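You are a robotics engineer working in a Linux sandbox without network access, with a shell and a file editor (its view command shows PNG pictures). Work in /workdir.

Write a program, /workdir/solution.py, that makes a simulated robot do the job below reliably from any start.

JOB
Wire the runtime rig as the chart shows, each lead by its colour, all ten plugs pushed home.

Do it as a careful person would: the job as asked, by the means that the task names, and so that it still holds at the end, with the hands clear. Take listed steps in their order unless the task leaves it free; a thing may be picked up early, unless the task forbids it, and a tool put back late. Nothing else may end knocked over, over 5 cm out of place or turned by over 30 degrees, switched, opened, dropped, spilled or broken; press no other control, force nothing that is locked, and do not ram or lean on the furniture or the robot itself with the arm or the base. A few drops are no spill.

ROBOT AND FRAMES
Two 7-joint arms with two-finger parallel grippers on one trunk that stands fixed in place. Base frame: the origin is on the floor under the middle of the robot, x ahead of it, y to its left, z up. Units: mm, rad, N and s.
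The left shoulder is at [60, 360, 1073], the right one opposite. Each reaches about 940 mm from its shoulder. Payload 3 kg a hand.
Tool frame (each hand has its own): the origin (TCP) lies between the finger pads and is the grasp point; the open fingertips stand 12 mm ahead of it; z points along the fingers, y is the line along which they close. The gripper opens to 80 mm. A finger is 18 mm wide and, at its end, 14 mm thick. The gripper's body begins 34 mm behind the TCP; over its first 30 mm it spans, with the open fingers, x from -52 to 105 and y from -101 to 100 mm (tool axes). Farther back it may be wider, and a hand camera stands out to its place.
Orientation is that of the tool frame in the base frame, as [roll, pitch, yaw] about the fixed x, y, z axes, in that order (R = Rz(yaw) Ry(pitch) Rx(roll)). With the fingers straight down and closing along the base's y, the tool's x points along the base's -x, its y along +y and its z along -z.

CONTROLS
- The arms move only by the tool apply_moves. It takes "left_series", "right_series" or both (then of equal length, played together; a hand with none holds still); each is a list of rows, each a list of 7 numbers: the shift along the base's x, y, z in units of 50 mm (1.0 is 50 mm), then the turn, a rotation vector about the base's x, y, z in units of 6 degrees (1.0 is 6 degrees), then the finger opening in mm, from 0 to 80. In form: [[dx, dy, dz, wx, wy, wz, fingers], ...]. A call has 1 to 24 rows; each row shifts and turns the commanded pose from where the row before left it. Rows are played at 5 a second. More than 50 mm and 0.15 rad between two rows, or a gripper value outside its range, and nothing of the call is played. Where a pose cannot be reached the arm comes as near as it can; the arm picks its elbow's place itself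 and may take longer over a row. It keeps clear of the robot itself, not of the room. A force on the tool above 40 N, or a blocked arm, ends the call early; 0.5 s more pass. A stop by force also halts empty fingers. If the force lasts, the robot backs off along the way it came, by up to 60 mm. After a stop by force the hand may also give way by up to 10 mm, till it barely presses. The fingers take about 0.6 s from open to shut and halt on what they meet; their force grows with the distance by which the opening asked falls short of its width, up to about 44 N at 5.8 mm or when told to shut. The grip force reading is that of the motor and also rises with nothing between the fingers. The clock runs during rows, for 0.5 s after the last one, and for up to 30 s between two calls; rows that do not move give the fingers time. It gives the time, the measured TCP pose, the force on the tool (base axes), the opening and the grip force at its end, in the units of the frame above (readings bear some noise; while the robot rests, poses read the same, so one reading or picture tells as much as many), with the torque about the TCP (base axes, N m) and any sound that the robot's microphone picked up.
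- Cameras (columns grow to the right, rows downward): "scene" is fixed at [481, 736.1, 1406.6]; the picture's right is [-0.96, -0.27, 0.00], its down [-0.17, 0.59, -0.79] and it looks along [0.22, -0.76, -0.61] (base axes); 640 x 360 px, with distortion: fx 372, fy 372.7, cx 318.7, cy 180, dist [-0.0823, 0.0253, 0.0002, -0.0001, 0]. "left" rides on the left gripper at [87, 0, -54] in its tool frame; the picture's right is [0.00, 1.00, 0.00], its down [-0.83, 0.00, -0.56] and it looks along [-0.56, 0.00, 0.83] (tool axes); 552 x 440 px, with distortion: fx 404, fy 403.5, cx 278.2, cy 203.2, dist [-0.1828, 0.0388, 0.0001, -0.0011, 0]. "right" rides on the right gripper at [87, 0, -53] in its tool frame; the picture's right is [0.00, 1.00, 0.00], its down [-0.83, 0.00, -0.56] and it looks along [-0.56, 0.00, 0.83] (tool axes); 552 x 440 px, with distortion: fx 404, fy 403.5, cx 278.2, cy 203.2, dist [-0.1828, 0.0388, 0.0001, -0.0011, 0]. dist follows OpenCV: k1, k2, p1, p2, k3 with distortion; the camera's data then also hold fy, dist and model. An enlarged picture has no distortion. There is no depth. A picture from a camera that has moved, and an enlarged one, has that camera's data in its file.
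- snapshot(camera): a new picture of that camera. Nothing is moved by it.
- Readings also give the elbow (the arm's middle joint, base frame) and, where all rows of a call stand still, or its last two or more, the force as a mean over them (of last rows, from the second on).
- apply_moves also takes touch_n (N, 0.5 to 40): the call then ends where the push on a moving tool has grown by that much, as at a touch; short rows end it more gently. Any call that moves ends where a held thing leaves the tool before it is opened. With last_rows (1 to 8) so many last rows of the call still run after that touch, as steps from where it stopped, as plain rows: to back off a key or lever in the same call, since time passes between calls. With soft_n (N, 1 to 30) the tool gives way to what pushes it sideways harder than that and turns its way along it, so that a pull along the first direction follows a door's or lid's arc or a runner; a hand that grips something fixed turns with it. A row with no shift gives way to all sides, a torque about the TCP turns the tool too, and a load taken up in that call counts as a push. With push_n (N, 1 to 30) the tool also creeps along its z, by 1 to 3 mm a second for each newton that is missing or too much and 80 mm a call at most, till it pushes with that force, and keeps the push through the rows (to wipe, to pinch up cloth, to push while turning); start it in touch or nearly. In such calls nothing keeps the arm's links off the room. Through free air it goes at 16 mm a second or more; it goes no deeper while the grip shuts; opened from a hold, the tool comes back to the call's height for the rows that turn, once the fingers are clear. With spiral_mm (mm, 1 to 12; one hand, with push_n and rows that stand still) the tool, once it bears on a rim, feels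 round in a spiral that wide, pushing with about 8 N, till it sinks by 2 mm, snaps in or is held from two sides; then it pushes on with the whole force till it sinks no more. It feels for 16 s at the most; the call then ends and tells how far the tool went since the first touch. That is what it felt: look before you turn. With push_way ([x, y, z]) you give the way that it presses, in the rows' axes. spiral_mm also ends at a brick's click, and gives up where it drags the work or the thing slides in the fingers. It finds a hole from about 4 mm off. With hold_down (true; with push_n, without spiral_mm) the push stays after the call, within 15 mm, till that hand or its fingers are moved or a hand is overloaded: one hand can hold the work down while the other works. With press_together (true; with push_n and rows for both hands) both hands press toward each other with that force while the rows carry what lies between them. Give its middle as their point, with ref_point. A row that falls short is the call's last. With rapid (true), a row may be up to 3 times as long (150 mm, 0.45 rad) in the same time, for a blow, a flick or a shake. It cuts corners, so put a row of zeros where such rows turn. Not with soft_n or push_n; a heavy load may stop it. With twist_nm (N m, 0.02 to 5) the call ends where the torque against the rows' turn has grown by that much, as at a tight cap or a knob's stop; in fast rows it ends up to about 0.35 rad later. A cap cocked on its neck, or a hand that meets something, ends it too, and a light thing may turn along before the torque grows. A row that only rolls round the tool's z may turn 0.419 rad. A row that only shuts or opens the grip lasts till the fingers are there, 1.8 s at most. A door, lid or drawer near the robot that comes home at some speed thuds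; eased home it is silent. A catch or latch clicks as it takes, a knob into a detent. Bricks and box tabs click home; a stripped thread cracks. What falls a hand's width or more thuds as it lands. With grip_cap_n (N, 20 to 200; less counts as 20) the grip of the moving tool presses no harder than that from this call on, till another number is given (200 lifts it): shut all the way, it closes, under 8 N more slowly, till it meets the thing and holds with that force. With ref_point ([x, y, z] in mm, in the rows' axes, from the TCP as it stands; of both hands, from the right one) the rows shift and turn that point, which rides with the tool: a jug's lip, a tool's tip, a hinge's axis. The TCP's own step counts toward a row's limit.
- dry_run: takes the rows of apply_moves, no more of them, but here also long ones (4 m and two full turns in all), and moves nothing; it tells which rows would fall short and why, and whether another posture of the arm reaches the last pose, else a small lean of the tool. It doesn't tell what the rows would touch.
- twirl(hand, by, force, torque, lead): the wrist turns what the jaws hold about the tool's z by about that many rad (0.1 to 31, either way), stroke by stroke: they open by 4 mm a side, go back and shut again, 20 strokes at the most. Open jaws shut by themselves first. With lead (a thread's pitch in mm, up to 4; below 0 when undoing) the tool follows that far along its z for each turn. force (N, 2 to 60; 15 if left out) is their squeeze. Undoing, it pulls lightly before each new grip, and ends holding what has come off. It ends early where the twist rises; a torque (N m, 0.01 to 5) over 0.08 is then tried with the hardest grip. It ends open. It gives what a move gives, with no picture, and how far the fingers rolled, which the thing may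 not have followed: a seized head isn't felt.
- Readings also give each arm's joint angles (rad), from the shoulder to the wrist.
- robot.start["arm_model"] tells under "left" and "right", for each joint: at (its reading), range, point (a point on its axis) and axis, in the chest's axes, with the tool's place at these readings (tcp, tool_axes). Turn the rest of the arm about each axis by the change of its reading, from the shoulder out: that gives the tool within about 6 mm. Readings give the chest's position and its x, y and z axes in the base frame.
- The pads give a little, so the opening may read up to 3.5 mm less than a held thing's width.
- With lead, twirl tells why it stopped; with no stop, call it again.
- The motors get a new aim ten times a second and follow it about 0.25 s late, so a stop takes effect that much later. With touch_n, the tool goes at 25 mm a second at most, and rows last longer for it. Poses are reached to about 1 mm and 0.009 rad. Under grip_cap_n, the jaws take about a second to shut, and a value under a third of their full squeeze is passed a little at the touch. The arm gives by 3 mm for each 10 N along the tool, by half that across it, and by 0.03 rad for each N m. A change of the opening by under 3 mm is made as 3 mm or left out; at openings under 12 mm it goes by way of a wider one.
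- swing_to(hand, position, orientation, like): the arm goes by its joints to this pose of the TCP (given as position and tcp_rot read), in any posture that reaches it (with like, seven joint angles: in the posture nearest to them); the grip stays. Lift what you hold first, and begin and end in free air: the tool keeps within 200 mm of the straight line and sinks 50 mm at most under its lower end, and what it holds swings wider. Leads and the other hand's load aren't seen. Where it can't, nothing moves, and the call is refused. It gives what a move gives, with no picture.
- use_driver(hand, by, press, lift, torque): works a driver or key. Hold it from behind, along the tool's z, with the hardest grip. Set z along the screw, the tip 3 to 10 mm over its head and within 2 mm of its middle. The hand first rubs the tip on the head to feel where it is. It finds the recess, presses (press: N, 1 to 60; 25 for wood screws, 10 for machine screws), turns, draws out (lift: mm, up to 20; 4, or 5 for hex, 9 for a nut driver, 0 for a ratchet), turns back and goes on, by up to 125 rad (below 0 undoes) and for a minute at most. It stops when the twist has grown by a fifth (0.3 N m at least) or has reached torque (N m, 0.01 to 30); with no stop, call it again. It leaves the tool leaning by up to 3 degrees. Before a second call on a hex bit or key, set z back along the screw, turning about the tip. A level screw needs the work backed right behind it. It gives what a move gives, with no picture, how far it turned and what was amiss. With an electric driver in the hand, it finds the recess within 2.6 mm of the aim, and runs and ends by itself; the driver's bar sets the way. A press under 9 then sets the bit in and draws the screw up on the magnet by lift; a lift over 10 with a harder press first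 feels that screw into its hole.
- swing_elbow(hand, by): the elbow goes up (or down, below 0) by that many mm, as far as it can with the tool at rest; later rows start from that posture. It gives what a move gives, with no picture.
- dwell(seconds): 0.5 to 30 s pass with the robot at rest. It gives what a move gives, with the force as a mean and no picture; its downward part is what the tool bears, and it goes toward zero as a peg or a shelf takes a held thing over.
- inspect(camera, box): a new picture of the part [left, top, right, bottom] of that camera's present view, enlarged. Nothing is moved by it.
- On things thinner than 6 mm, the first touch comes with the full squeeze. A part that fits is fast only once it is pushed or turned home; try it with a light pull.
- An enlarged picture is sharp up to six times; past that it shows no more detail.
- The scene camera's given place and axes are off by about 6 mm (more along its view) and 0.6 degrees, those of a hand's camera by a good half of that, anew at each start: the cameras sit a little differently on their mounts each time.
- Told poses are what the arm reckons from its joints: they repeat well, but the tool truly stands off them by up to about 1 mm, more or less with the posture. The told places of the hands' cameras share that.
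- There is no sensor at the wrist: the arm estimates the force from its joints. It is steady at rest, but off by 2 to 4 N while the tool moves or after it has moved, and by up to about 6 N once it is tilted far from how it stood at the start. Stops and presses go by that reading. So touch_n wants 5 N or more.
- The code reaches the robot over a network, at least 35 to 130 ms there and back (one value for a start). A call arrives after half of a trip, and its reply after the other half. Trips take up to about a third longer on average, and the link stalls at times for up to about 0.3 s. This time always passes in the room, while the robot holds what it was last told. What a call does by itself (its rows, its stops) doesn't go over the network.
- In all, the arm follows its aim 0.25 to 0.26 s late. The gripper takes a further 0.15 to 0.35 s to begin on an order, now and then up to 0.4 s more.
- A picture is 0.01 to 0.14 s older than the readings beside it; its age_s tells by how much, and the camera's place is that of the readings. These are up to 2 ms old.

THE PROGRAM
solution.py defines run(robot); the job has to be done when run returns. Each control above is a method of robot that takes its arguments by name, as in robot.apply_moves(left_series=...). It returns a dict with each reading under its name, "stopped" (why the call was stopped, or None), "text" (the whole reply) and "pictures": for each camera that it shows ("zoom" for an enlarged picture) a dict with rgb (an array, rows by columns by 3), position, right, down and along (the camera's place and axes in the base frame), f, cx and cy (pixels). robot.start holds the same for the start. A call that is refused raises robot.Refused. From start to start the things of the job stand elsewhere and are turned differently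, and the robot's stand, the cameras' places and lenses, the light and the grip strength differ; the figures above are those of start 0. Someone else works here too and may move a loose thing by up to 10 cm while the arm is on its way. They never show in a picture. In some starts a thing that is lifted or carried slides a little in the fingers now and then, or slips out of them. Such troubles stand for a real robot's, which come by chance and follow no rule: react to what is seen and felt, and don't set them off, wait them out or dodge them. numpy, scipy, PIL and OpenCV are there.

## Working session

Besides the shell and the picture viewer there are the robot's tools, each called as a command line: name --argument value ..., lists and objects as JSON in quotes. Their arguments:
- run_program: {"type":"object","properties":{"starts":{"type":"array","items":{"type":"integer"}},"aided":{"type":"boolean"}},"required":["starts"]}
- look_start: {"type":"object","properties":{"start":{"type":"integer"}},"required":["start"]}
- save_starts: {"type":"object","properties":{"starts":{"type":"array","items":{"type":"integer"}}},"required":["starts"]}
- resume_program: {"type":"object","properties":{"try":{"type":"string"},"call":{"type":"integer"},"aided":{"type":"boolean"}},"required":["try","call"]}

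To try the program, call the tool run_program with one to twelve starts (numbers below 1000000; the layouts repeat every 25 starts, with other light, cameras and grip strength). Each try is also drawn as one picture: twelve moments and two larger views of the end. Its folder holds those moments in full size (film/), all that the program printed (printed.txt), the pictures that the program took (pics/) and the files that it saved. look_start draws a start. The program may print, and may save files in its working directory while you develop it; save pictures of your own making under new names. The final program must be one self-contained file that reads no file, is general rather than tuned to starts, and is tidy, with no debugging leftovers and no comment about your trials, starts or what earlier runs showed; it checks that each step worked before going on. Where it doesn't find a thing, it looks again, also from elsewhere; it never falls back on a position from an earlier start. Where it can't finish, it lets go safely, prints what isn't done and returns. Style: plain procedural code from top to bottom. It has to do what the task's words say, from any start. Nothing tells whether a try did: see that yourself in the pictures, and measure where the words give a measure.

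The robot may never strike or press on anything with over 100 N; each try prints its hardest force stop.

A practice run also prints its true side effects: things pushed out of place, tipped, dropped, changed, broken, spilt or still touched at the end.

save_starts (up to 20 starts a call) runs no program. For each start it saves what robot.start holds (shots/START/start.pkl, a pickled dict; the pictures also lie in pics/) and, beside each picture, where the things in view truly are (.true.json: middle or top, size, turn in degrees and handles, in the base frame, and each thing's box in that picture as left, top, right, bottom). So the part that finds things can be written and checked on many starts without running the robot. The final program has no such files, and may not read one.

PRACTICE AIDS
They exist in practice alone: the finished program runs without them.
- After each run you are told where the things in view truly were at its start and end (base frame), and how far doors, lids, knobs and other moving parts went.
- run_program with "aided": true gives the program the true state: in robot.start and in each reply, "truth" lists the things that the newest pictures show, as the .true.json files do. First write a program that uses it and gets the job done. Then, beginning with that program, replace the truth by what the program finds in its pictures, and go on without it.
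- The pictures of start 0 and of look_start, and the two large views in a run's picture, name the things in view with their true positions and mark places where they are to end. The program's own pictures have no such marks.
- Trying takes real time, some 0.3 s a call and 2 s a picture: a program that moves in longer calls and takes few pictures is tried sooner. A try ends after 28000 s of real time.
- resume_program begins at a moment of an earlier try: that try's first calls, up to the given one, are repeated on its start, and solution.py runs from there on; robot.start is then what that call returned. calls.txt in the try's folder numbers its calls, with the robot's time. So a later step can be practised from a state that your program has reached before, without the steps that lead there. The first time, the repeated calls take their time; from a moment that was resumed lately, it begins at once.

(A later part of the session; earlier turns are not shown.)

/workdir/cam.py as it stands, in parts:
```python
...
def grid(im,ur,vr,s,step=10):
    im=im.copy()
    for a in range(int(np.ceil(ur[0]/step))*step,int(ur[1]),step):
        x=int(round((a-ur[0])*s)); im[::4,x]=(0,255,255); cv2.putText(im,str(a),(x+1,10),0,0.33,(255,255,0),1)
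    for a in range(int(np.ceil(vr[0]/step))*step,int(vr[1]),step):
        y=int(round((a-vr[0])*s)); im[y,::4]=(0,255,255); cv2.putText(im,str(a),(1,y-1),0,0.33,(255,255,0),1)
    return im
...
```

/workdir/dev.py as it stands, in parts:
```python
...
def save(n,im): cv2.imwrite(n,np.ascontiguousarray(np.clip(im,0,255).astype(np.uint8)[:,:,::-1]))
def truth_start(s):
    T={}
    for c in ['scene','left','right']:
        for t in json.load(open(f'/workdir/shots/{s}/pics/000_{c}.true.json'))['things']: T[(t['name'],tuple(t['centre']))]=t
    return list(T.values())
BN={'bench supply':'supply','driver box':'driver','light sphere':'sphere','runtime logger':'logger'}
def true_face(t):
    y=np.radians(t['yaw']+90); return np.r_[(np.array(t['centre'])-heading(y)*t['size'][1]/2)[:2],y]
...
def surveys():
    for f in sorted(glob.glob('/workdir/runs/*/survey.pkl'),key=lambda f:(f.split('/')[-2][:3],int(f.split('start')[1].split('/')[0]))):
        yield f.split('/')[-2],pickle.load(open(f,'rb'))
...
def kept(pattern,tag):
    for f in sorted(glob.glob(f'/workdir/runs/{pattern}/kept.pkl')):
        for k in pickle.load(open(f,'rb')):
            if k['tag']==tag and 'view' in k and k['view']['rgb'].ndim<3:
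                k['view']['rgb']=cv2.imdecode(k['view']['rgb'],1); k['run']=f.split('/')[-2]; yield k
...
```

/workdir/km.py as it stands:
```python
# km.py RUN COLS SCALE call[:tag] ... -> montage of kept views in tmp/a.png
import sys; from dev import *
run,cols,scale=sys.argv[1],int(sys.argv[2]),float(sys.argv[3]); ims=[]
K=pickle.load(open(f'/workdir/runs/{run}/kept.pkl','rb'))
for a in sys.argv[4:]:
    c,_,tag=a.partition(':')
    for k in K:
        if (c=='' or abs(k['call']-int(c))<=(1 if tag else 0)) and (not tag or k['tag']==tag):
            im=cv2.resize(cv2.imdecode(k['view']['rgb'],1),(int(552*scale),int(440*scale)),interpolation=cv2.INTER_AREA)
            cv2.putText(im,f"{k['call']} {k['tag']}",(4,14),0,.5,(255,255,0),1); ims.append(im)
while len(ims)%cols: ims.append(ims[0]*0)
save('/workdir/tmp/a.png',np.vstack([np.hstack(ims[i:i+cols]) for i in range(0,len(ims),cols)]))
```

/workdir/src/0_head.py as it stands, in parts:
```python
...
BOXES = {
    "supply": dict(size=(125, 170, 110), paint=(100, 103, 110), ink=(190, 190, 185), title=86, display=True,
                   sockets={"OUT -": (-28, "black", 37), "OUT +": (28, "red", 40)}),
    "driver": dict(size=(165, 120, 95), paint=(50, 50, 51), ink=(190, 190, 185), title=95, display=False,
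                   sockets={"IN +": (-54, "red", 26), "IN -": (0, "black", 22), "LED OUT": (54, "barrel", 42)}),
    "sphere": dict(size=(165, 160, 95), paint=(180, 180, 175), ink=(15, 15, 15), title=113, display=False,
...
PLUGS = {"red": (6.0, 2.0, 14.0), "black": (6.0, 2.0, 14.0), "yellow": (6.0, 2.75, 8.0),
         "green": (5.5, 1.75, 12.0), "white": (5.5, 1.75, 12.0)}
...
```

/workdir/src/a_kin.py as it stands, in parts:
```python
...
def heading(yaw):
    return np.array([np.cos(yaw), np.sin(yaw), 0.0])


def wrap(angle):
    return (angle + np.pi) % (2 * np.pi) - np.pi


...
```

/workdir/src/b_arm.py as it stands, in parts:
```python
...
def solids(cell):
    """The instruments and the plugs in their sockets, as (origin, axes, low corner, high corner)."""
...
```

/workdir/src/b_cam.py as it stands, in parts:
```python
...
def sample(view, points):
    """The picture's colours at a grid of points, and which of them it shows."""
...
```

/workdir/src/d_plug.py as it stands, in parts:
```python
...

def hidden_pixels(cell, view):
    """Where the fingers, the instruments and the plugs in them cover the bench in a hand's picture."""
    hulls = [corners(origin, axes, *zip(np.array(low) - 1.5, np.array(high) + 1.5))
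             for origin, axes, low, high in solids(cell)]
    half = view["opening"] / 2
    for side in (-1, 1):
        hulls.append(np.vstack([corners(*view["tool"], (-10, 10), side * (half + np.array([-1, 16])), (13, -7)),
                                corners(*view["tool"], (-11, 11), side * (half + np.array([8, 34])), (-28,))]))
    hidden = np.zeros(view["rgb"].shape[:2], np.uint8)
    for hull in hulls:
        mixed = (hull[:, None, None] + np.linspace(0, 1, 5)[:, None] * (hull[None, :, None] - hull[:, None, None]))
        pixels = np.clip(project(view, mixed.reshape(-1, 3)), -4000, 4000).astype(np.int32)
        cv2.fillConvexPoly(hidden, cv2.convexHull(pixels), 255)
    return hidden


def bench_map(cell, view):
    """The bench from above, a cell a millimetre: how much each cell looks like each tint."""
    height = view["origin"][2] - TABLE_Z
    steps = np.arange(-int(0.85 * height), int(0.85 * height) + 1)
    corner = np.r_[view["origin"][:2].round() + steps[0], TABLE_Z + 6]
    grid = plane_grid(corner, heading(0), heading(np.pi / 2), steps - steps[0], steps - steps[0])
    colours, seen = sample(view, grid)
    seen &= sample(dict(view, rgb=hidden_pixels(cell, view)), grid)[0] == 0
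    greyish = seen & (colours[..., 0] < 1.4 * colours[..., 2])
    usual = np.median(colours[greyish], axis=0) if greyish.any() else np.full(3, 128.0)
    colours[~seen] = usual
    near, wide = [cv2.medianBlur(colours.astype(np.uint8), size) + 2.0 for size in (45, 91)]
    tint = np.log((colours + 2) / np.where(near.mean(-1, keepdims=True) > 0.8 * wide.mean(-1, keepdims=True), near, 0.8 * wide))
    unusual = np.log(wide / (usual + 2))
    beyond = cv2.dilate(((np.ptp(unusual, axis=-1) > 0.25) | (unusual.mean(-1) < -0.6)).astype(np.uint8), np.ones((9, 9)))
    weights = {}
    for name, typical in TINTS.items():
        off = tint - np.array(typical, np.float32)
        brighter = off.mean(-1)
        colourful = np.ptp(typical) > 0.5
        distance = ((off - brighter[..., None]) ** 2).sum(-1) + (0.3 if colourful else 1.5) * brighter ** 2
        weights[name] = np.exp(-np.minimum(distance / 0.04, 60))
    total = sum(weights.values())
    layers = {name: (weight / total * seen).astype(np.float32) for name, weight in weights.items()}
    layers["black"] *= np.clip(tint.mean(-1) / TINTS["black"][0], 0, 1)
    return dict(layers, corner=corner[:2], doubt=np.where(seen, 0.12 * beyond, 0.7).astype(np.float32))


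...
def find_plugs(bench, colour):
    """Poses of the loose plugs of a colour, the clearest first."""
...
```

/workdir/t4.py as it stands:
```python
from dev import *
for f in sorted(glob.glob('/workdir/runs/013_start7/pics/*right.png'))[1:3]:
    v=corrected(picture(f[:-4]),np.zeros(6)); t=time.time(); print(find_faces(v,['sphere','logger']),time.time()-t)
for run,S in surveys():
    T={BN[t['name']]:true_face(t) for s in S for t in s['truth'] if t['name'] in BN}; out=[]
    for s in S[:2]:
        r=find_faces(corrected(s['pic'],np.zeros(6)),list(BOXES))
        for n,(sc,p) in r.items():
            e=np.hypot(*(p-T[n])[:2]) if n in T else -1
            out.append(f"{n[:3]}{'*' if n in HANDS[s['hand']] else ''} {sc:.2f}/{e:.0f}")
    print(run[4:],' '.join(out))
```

```bash
cd /workdir; (timeout 560 python3 -u t4.py > tmp/t4.out 2>&1 &) ; cat > t5.py <<'EOF'
from dev import *
import sys
def truep(k,colour):
    T=[t for t in k['truth'] if t['name']==colour+' plug']
    return [np.r_[(np.array(t['centre'])+heading(np.radians(t['yaw']+90))*(6-PLUGS[colour][2]/2))[:2],wrap(np.radians(t['yaw']+90))] for t in T]
for k in kept(sys.argv[1],sys.argv[2]):
    b=bench_map(k['cell'],k['view']); f=find_plugs(b,k['colour']); T=truep(k,k['colour']); out=[]
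    for p in f:
        d=[(np.linalg.norm(p['pose'][:2]-t[:2]),abs(wrap(p['pose'][2]-t[2]))*57.3) for t in T]
        d=min(d) if d else (-1,-1)
        out.append(f"{p['likeness']:.2f}({d[0]:.1f},{d[1]:.0f})")
    print(k['run'][4:],k['call'],k['colour'],*out,flush=True)
EOF
timeout 550 python3 t5.py '013*' close | paste - - - ; sleep 100; cat tmp/t4.out
```

```text
start0 19 red 0.92(1.8,0)	start0 60 red	start0 65 red
start0 70 red	start0 75 red	start0 82 red
start0 87 black 0.84(1.1,0)	start0 121 black 0.59(1.9,1)	start0 151 yellow 0.93(1.3,1)
start0 179 yellow 0.93(2.5,1)	start0 207 white 0.86(1.1,1)	start0 299 white 0.85(1.7,1)
start0 314 white 0.77(2.0,1)	start0 346 white 0.86(1.9,0)	start0 376 green 0.92(1.2,1)
start0 405 green 0.88(1.3,1)	start0 448 red 0.91(1.8,0)	start0 466 red 0.92(1.6,0)
start0 484 red	start0 489 red	start0 494 red
start0 499 red	start12 19 red 0.92(2.0,0)	start12 49 red
start12 54 red	start12 59 red	start12 64 red
start12 69 red	start12 80 black 0.78(1.3,0)	start12 110 black 0.79(1.8,1)
start12 141 yellow 0.93(1.6,0)	start12 168 yellow 0.92(2.6,0)	start12 196 white 0.74(1.8,0)
start12 226 white 0.77(2.9,1)	start12 255 green 0.91(2.1,0)	start12 286 green 0.89(0.6,0)
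start12 323 red	start12 336 red	start12 349 red
start12 362 red	start12 375 red	start12 388 red
start5 19 red 0.93(2.5,0)	start5 49 red 0.64(2.5,1)	start5 80 black 0.87(2.7,0)
start5 112 black 0.70(1.7,1)	start5 122 black 0.82(2.1,0)	start5 134 black
start5 139 black 0.57(2.4,1)	start5 167 black 0.57(3.1,1)	start5 187 yellow 0.94(0.9,0)
start5 234 yellow 0.94(1.5,0)	start5 294 yellow 0.93(1.3,1)	start5 336 white 0.77(2.0,0)
start5 365 white 0.81(3.0,0)	start5 397 green 0.92(1.7,0)	start5 427 green 0.86(0.5,0)
start5 447 green	start5 452 green 0.91(1.6,2)	start5 483 black
start5 490 black	start5 497 black 0.65(94.3,179)	start5 519 black 0.59(2.1,20)
start5 537 black	start5 550 black	
{'sphere': (np.float64(0.8798560560765005), array([766.82, -65.24,  -0.01])), 'logger': (np.float64(0.9145523511725404), array([ 786.38, -233.93,    0.  ]))} 6.047880172729492
{'sphere': (np.float64(0.8820000558592829), array([768.36, -65.21,  -0.03])), 'logger': (np.float64(0.9138628475698964), array([ 788.09, -234.65,    0.01]))} 6.4868552684783936
start0 sup* 0.93/5 dri* 0.91/5 sph 0.89/5 log 0.73/208 sup 0.81/402 dri 0.51/266 sph* 0.90/7 log* 0.91/4
start1 sup* 0.92/2 dri* 0.91/2 sph 0.38/218 log 0.71/529 sup 0.84/369 dri 0.91/4 sph* 0.88/3 log* 0.89/1
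start2 sup* 0.93/5 dri* 0.88/4 sph 0.89/6 log 0.75/508 sup 0.81/397 dri 0.49/268 sph* 0.89/2 log* 0.90/1
start3 sup* 0.91/2 dri* 0.87/4 sph 0.47/417 log 0.75/519 sup 0.72/383 dri 0.42/159 sph* 0.85/3 log* 0.84/4
start4 sup* 0.93/2 dri* 0.89/3 sph 0.56/55 log 0.75/515 sup 0.81/348 dri 0.78/6 sph* 0.90/4 log* 0.91/4
start5 sup* 0.93/3 dri* 0.89/2 sph 0.89/0 log 0.76/234 sup 0.83/401 dri 0.44/291 sph* 0.89/1 log* 0.91/1
start6 sup* 0.94/5 dri* 0.89/4 sph 0.80/6 log 0.74/225 sup 0.83/391 dri 0.46/217 sph* 0.90/6 log* 0.91/5
```

```bash
cd /workdir; cat > t6.py <<'EOF'
from dev import *
import sys
ims=[]
for k in kept(sys.argv[1],sys.argv[2]):
    if k['call'] in map(int,sys.argv[3:]):
        b=bench_map(k['cell'],k['view'])
        m=sum(b[n][...,None]*np.array(c) for n,c in dict(red=(255,0,0),black=(0,0,0),yellow=(255,255,0),green=(0,200,0),white=(255,255,255),bench=(120,120,120),shadow=(90,90,90)).items())
        m=m+b['doubt'][...,None]*np.array([0,0,255])
        m=cv2.resize(m.transpose(1,0,2)[::-1,::-1].astype(np.float32),(440,440),interpolation=cv2.INTER_NEAREST)
        ims.append(np.hstack([cv2.resize(k['view']['rgb'],(552,440)),m]))
        print(k['call'],[(t['centre'],t['yaw'],t['tilt']) for t in k['truth'] if t['name']==k['colour']+' plug'])
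save('tmp/a.png',np.vstack(ims))
EOF
python3 t6.py 013_start12 close 49 323
```

```text
49 [([636.0, 252.0, 746.0], -31.0, 90), ([727.0, 72.0, 782.0], -89.0, 90)]
323 [([636.0, 249.0, 746.0], -26.0, 90), ([727.0, 71.0, 782.0], -90.0, 90)]
```

View /workdir/tmp/a.png

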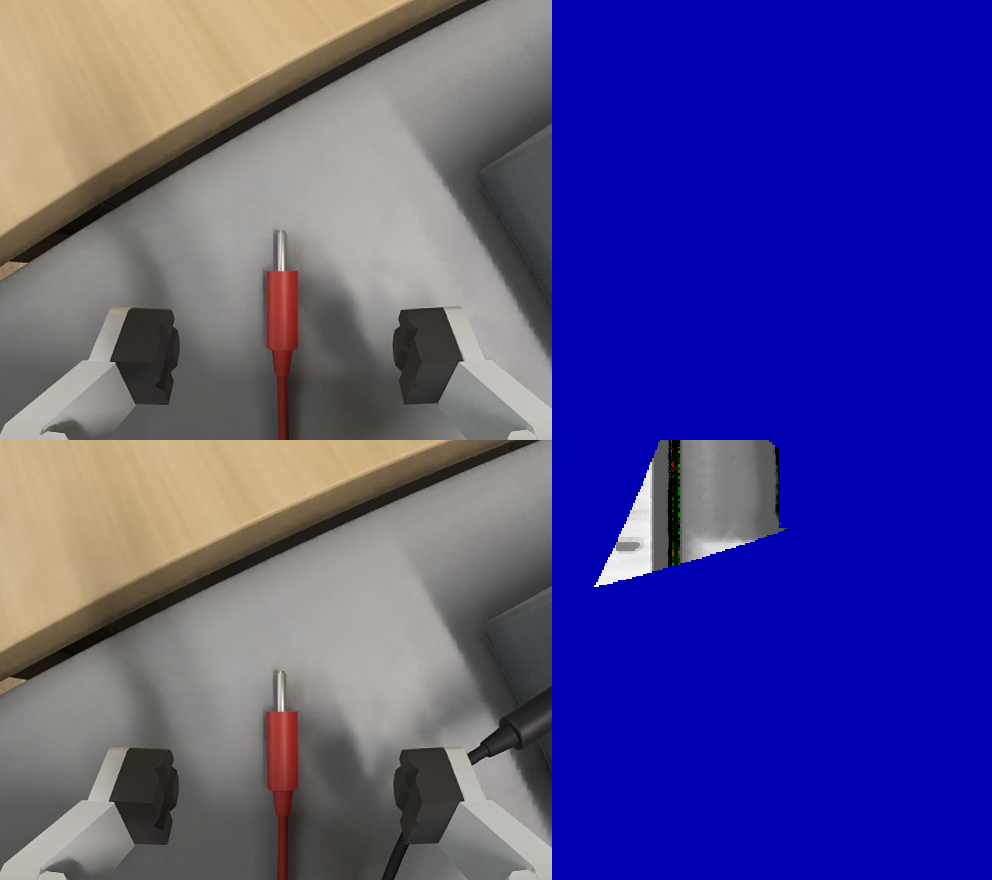

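```bash
cd /workdir; python3 - <<'EOF'
p='src/d_plug.py'; s=open(p).read()
old=s[s.index('def hidden_pixels'):s.index('def bench_map')]
new='''def hidden(cell, view, points):
    """Which points the fingers, the instruments or the plugs in them hide from a hand's camera."""
    blocks = [(origin, axes, np.array(low) - 1.5, np.array(high) + 1.5) for origin, axes, low, high in solids(cell)]
    half = view["opening"] / 2
    for side in (-1, 1):
        blocks += [(*view["tool"], (-10, side * (half + inner), near), (10, side * (half + outer), far))
                   for inner, outer, near, far in ((-1, 16, -7, 13), (2, 25, -17, -7), (6, 34, -28, -17))]
    covered = np.zeros(points.shape[:-1], bool)
    for origin, axes, low, high in blocks:
        start, rays = (view["origin"] - origin) @ axes, (points - view["origin"]) @ axes + 1e-9
        crossings = (low - start) / rays, (high - start) / rays
        enter, leave = np.minimum(*crossings).max(axis=-1), np.maximum(*crossings).min(axis=-1)
        covered |= np.maximum(enter, 0) < np.minimum(leave, 1)
    return covered


'''
s=s.replace(old,new).replace("    seen &= sample(dict(view, rgb=hidden_pixels(cell, view)), grid)[0] == 0\n","    seen[seen] = ~hidden(cell, view, grid[seen])\n")
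open(p,'w').write(s)
EOF
timeout 550 python3 t5.py '013*' close | paste - - - ; cat tmp/t4.out | tail -8
```

```text
start0 19 red 0.92(1.8,0)	start0 60 red 0.91(1.0,1)	start0 65 red 0.92(0.8,0)
start0 70 red 0.91(1.0,1)	start0 75 red 0.91(1.3,0)	start0 82 red 0.92(1.4,1)
start0 87 black 0.84(1.1,0)	start0 121 black 0.59(1.9,1)	start0 151 yellow 0.93(1.3,1)
start0 179 yellow 0.93(2.5,1)	start0 207 white 0.86(1.1,1)	start0 299 white 0.85(1.7,1)
start0 314 white 0.77(2.0,0)	start0 346 white 0.86(1.9,0)	start0 376 green 0.92(1.2,1)
start0 405 green 0.88(1.3,1)	start0 448 red 0.91(1.8,0)	start0 466 red 0.92(1.6,0)
start0 484 red 0.92(1.7,0)	start0 489 red 0.91(1.5,0)	start0 494 red 0.91(1.7,0)
start0 499 red 0.91(1.6,0)	start12 19 red 0.92(1.9,0)	start12 49 red 0.91(2.0,0)
start12 54 red 0.92(2.1,0)	start12 59 red 0.91(2.4,0)	start12 64 red 0.91(2.1,0)
start12 69 red 0.90(2.2,0)	start12 80 black 0.78(1.3,0)	start12 110 black 0.79(1.8,1)
start12 141 yellow 0.93(1.6,0)	start12 168 yellow 0.92(2.6,0)	start12 196 white 0.74(1.8,0)
start12 226 white 0.77(2.9,1)	start12 255 green 0.91(2.1,0)	start12 286 green 0.89(0.6,0)
start12 323 red 0.92(1.6,0)	start12 336 red 0.89(1.4,0)	start12 349 red 0.91(1.6,0)
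start12 362 red 0.90(1.8,0)	start12 375 red 0.91(1.5,0)	start12 388 red 0.91(1.7,1)
start5 19 red 0.93(2.4,1)	start5 49 red 0.92(1.4,0)	start5 80 black 0.87(2.7,0)
start5 112 black 0.70(1.7,1)	start5 122 black 0.82(2.1,0)	start5 134 black 0.68(1.7,1)
start5 139 black 0.59(2.4,1)	start5 167 black 0.57(3.1,1)	start5 187 yellow 0.94(0.9,0)
start5 234 yellow 0.94(1.6,0)	start5 294 yellow 0.93(1.3,1)	start5 336 white 0.77(2.0,0)
start5 365 white 0.81(3.0,0)	start5 397 green 0.93(1.7,0)	start5 427 green 0.86(0.6,0)
start5 447 green	start5 452 green 0.91(1.6,2)	start5 483 black
start5 490 black	start5 497 black 0.65(94.3,179)	start5 519 black 0.59(2.1,20)
start5 537 black	start5 550 black	
start4 sup* 0.93/2 dri* 0.89/3 sph 0.56/55 log 0.75/515 sup 0.81/348 dri 0.78/6 sph* 0.90/4 log* 0.91/4
start5 sup* 0.93/3 dri* 0.89/2 sph 0.89/0 log 0.76/234 sup 0.83/401 dri 0.44/291 sph* 0.89/1 log* 0.91/1
start6 sup* 0.94/5 dri* 0.89/4 sph 0.80/6 log 0.74/225 sup 0.83/391 dri 0.46/217 sph* 0.90/6 log* 0.91/5
start7 sup* 0.93/3 dri* 0.91/2 sph 0.88/-1 log 0.77/210 sup 0.82/405 dri 0.47/269 sph* 0.89/-1 log* 0.90/3
start8 sup* 0.92/3 dri* 0.90/5 sph 0.78/7 log 0.76/195 sup 0.82/403 dri 0.42/272 sph* 0.88/5 log* 0.90/5
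start9 sup* 0.92/3 dri* 0.90/4 sph 0.89/6 log 0.74/511 sup 0.81/397 dri 0.48/268 sph* 0.89/7 log* 0.90/6
start10 sup* 0.92/4 dri* 0.88/4 sph 0.73/-1 log 0.75/520 sup 0.81/401 dri 0.46/202 sph* 0.87/-1 log* 0.90/2
start11 sup* 0.92/10 dri* 0.85/7 sph 0.87/6 log 0.73/234 sup 0.83/397 dri 0.47/228 sph* 0.90/1 log* 0.91/4
```

```bash
cd /workdir; python3 - <<'EOF'
from dev import *
names=set()
for s in range(25):
    T=truth_start(s); names|={t['name'] for t in T}
print(names)
for run,S in surveys():
    T={BN[t['name']]:true_face(t) for s in S for t in s['truth'] if t['name'] in BN}
    if len(T)<4: print(run,list(T)); continue
    P=np.array([T[n] for n in BOXES]); 
    back=np.array([P[i,:2]+heading(P[i,2])[:2]*BOXES[n]['size'][1] for i,n in enumerate(BOXES)])
    a=np.polyfit(P[:,1],P[:,0],1)
    print(run[4:],'face x',P[:,0].round(),'y',P[:,1].round(),'yaw',np.degrees(P[:,2]).round(),'back x',back[:,0].round(),'line yaw',round(-np.degrees(np.arctan(a[0])),1))
EOF
grep -h -A30 -i "true" runs/013_start12/*.txt | head -0; ls runs/013_start12; grep -E "^\[[0-9]+\] socket" runs/013_start12/log.txt | cut -c1-200
```

```text
{'runtime logger', 'yellow plug', 'yellow lead', 'red plug', 'white plug', 'red lead', 'green plug', 'black plug', 'green lead', 'driver box', 'white lead', 'black lead', 'bench supply'}
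start0 face x [767. 775. 786. 766.] y [ 288.  119.  -66. -233.] yaw [11.  1.  1. -8.] back x [933. 895. 946. 884.] line yaw 0.3
start1 face x [729. 736. 740. 714.] y [ 134.  -31. -217. -387.] yaw [ 4. -2.  0.  2.] back x [899. 856. 900. 834.] line yaw -1.4
start2 face x [773. 790. 790. 790.] y [ 279.  118.  -67. -232.] yaw [8. 0. 0. 0.] back x [941. 910. 950. 910.] line yaw 1.7
start3 face x [690. 690. 654. 653.] y [ 183.   18. -162. -333.] yaw [ 0.  0. -2.  0.] back x [860. 810. 814. 773.] line yaw -4.9
start4 face x [790. 764. 790. 790.] y [ 183.   20. -167. -332.] yaw [0. 1. 0. 0.] back x [960. 884. 950. 910.] line yaw 0.9
start5 face x [730. 727. 740. 740.] y [ 284.  114.  -67. -232.] yaw [6. 0. 0. 0.] back x [900. 847. 900. 860.] line yaw 1.4
start6 face x [790. 790. 790. 786.] y [ 233.   68. -117. -287.] yaw [0. 0. 0. 0.] back x [960. 910. 950. 906.] line yaw -0.4
010_start7 ['driver', 'logger', 'supply']
start8 face x [690. 685. 690. 690.] y [ 283.  119.  -67. -232.] yaw [0. 1. 0. 0.] back x [860. 805. 850. 810.] line yaw 0.2
start9 face x [778. 775. 790. 790.] y [ 279.  117.  -67. -232.] yaw [16.  2.  0.  0.] back x [942. 895. 950. 910.] line yaw 1.7
010_start10 ['driver', 'supply', 'logger']
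start11 face x [771. 790. 790. 756.] y [ 279.  118.  -67. -234.] yaw [0. 0. 0. 1.] back x [941. 910. 950. 876.] line yaw -1.5
010_start12 ['logger', 'supply', 'driver']
start13 face x [740. 740. 740. 740.] y [ 233.   68. -117. -282.] yaw [0. 0. 0. 0.] back x [910. 860. 900. 860.] line yaw -0.0
calls.txt
cells.pkl
film
film.png
kept.pkl
log.txt
pics
printed.txt
solution.py
[29] socket ('driver', 'IN +') [740.8 71.3 782. ] [740.6 17.1 -0. ] [([740., 18.,  0.])] force [0.7, -0.5, -0.3]
[90] socket ('driver', 'IN -') [740.6 17.4 782. ] [740.7 17.3 -0. ] [([740., 18.,  0.])] force [1.2, -0.1, -1.5]
[120] socket ('supply', 'OUT -') [734.2 218.1 782. ] [733.8 189.9 -0.8] [([733. , 190.5, -1. ])] force [2.5, -0.6, -0.8]
[151] socket ('sphere', 'LED') [ 740.9 -114.4 782. ] [ 740.9 -168.7  0. ] [([ 740., -167.,  0.])] force [0.0, 0.7, 0.5]
[178] socket ('driver', 'LED OUT') [741.3 -37.5 782. ] [741.1 16.5  0.2] [([740., 18.,  0.])] force [0.1, 0.2, 1.4]
[206] socket ('logger', 'CH 2') [ 741. -361.2 782. ] [ 741.1 -332.8  -0.1] [([ 740., -332.,  0.])] force [0.2, 1.3, 1.6]
[236] socket ('sphere', 'TEMP') [ 740.7 -222.1 782. ] [ 740.8 -167.9  0. ] [([ 740., -167.,  0.])] force [0.5, 0.4, 1.5]
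[265] socket ('sphere', 'LUX') [ 740.9 -168.2 782. ] [ 740.9 -168.2  0. ] [([ 740., -167.,  0.])] force [1.0, -1.6, 2.4]
[296] socket ('logger', 'CH 1') [ 741. -305.2 782. ] [ 740.9 -333.2  -0.1] [([ 740., -332.,  0.])] force [1.8, 0.9, 0.8]
```

```bash
cd /workdir; python3 km.py 013_start5 3 0.6 49:close 80:close 112:close 122:close 134:close 139:close && cp tmp/a.png tmp/b1.png && python3 km.py 013_start12 3 0.6 80:close 110:close 168:close 226:close 255:close 286:close && cp tmp/a.png tmp/b2.png && python3 km.py 013_start0 3 0.6 87:close 121:close 179:close 346:close 376:close 405:close && python3 -c "
import cv2,numpy as np
cv2.imwrite('tmp/a.png',np.vstack([cv2.imread(f) for f in ('tmp/b1.png','tmp/b2.png','tmp/a.png')]))"; sed -n '/^\[1[0-4][0-9]\]/p' runs/013_start5/log.txt | grep -v push | cut -c1-220 | head -30
```

```text
[107] PLUGGED black ('driver', 'IN -') 169.7
[107] -- checkpoint
[109] seek black 164 [[675.7, 184.9, 14.9, 74.1]] true [[675, 185, 746, 15, 0], [716, 113, 782, 1, 0]]
[109] plan black ('supply', 'OUT -') [[675.7, 184.9, 14.9, 74.1]] {'tilt': 0.56, 'back': 26.0, 'skew': 0.0, 'opening': 18.5, 'cost': 8.77, 'roll': 0.0, 'hand': 'left'}
[112] close [[673.8, 183.6, 15.6, 70.2]] true [[675, 185, 746, 15, 0], [716, 113, 782, 1, 0]]
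[112] replan {'tilt': 0.56, 'back': 20.0, 'skew': -0.17, 'opening': 21.86, 'cost': 9.76, 'roll': 0.0, 'hand': 'left'}
[117] MISS
[117] -- checkpoint
[119] seek black 185 [[675.5, 184.6, 15.1, 64.2]] true [[675, 185, 746, 15, 0], [716, 113, 782, 1, 0]]
[119] plan black ('supply', 'OUT -') [[675.5, 184.6, 15.1, 64.2]] {'tilt': 0.77, 'back': 26.0, 'skew': -0.17, 'opening': 21.86, 'cost': 8.64, 'roll': 0.0, 'hand': 'left'}
[122] close [[673.3, 183.5, 15.3, 81.8]] true [[675, 185, 746, 15, 0], [716, 113, 782, 1, 0]]
[122] replan {'tilt': 0.77, 'back': 26.0, 'skew': -0.17, 'opening': 21.86, 'cost': 8.88, 'roll': 0.0, 'hand': 'left'}
[125] down [ 0.1 -0.7 3.1] [1.7, -0.4, 8.4] False
[127] shut 5.5 [1.7, -0.7, 11.1] 4.1
[129] MISS
[129] -- checkpoint
[131] seek black 185 [[686.5, 183.7, 10.1, 73.4]] true [[686, 183, 746, 10, 0], [716, 113, 782, 1, 0]]
[131] plan black ('supply', 'OUT -') [[686.5, 183.7, 10.1, 73.4]] {'tilt': 0.66, 'back': 26.0, 'skew': -0.35, 'opening': 40.82, 'cost': 14.76, 'roll': 0.0, 'hand': 'left'}
[131] SHIFT [[686.5, 183.7, 10.1, 73.4]] {'tilt': 0.38, 'back': 36.0, 'skew': 0.0, 'opening': 18.5, 'cost': 13.33, 'hand': 'left', 'aim': [600.0, 279.0, 756.0]}
[134] close [] true [[686, 183, 746, 10, 0], [716, 113, 782, 1, 0]]
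[134] MISS
[134] -- checkpoint
[136] seek black 184 [[686.0, 183.5, 9.9, 64.5]] true [[686, 183, 746, 10, 0], [716, 113, 782, 1, 0]]
[136] plan black ('supply', 'OUT -') [[686.0, 183.5, 9.9, 64.5]] {'tilt': 0.66, 'back': 26.0, 'skew': -0.35, 'opening': 40.82, 'cost': 14.71, 'roll': 0.0, 'hand': 'left'}
[139] close [[683.6, 182.4, 10.8, 57.4]] true [[686, 183, 746, 10, 0], [716, 113, 782, 1, 0]]
[139] replan {'tilt': 0.56, 'back': 26.0, 'skew': -0.35, 'opening': 25.82, 'cost': 12.17, 'roll': 0.0, 'hand': 'left'}
[143] down [-0.2 -0.1 -0.1] [0.7, 0.0, 1.5] False
[145] shut 11.0 [-0.4, -1.4, 1.1] 0.2
```

View /workdir/tmp/a.png

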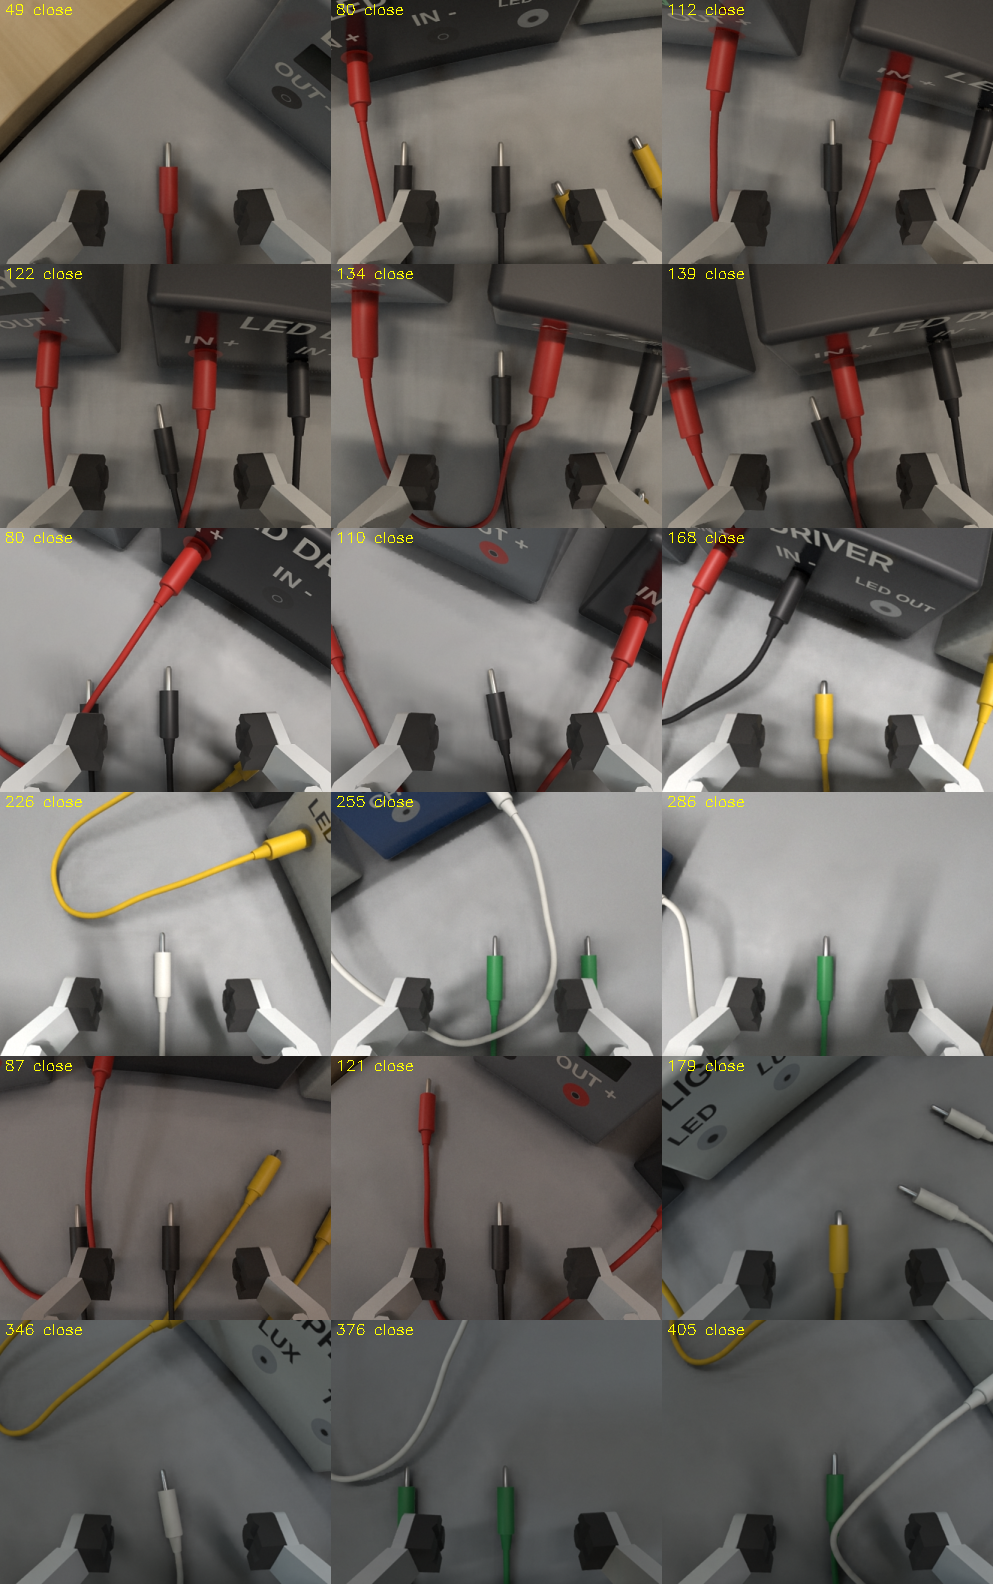

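```bash
cd /workdir; sed -n '/^\[145\]/,/^\[187\]/p' runs/013_start5/log.txt | grep -v push | cut -c1-200 | head -20; python3 - <<'EOF'
from dev import *
ims=[]
for k in kept('013*','socket'):
    if (k['run'][-1]=='5' and k['call'] in range(140,180)) or (k['run'][-1]=='0' and k['call'] in list(range(400,420))+list(range(120,140))+list(range(340,360))) or (k['run'][-1]=='2' and k['call'] in range(250,300)):
        im=cv2.resize(k['view']['rgb'],(386,308),interpolation=cv2.INTER_AREA); cv2.putText(im,f"{k['run'][4:]} {k['call']}",(4,14),0,.5,(255,255,0),1); ims.append(im)
ims=ims[:6]
while len(ims)%3: ims.append(ims[0]*0)
save('tmp/a.png',np.vstack([np.hstack(ims[i:i+3]) for i in range(0,len(ims),3)]))
EOF
grep -h -o "force \[.*" runs/013_start{0,12}/log.txt | tr -d '[],' | awk '{printf "%.1f ", sqrt($2*$2+$3*$3)}'
```

```text
[145] shut 11.0 [-0.4, -1.4, 1.1] 0.2
[150] shoulder [ 29.9 -0.3 -10.1] [ 29.5 -0.3 -12.9] true [([ 31.1,  1.2, -13.6,  3. , -13. ])]
[150] socket ('supply', 'OUT -') None [731. 284.9  6.2] [] force [1.7, -1.2, 0.8]
[154] MISS
[154] -- checkpoint
[156] seek black 183 [] true [[661, 311, 757, -5, 2], [649, 204, 782, -43, 1]]
[158] BOX SEARCH supply 0.6974703073501587 [730.6 313.2 -0. ] []
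[158] seek black 273 [] true [[661, 311, 757, -5, 2], [649, 204, 782, -43, 1]]
[160] seek black 93 [] true [[661, 311, 757, -5, 2], [649, 204, 782, -43, 1]]
[162] seek black 183 [] true [[661, 311, 757, -5, 2], [649, 204, 782, -43, 1]]
[164] BOX SEARCH supply 0.4272308051586151 [817.9 122.1 -0. ] []
[164] seek black 183 [[659.5, 315.9, -2.3, 55.2]] true [[661, 311, 757, -5, 2], [649, 204, 782, -43, 1]]
[164] plan black ('supply', 'OUT -') [[659.5, 315.9, -2.3, 55.2]] {'tilt': 0.77, 'back': 23.0, 'skew': 0.0, 'opening': 18.5, 'cost': 7.84, 'roll': 0.0, 'hand': 'left'}
[167] close [[658.3, 309.6, -3.8, 57.0]] true [[661, 311, 757, -5, 2], [649, 204, 782, -43, 1]]
[167] replan {'tilt': 0.77, 'back': 26.0, 'skew': 0.0, 'opening': 18.5, 'cost': 9.18, 'roll': 0.0, 'hand': 'left'}
[170] down [ 1. -1.5 2.5] [2.7, -1.4, 8.0] False
[172] shut 11.0 [2.4, -3.3, 7.4] 2.7
[177] shoulder [ 33.  -1.3 -12.6] [32.2 -1.1 -3.1] true [([34.3, -0.8, -6.5, -1.7, 1. ])]
[177] socket ('supply', 'OUT -') None [750.3 284.2  2.5] [([729.1, 312.4, -3. ])] force [-0.7, 0.9, 0.3]
[181] MISS
0.9 0.8 0.8 1.1 1.8 0.4 0.9 1.4 0.8 0.4 0.9 0.6 0.9 1.2 2.6 0.7 0.2 1.3 0.6 1.9 2.0 
```

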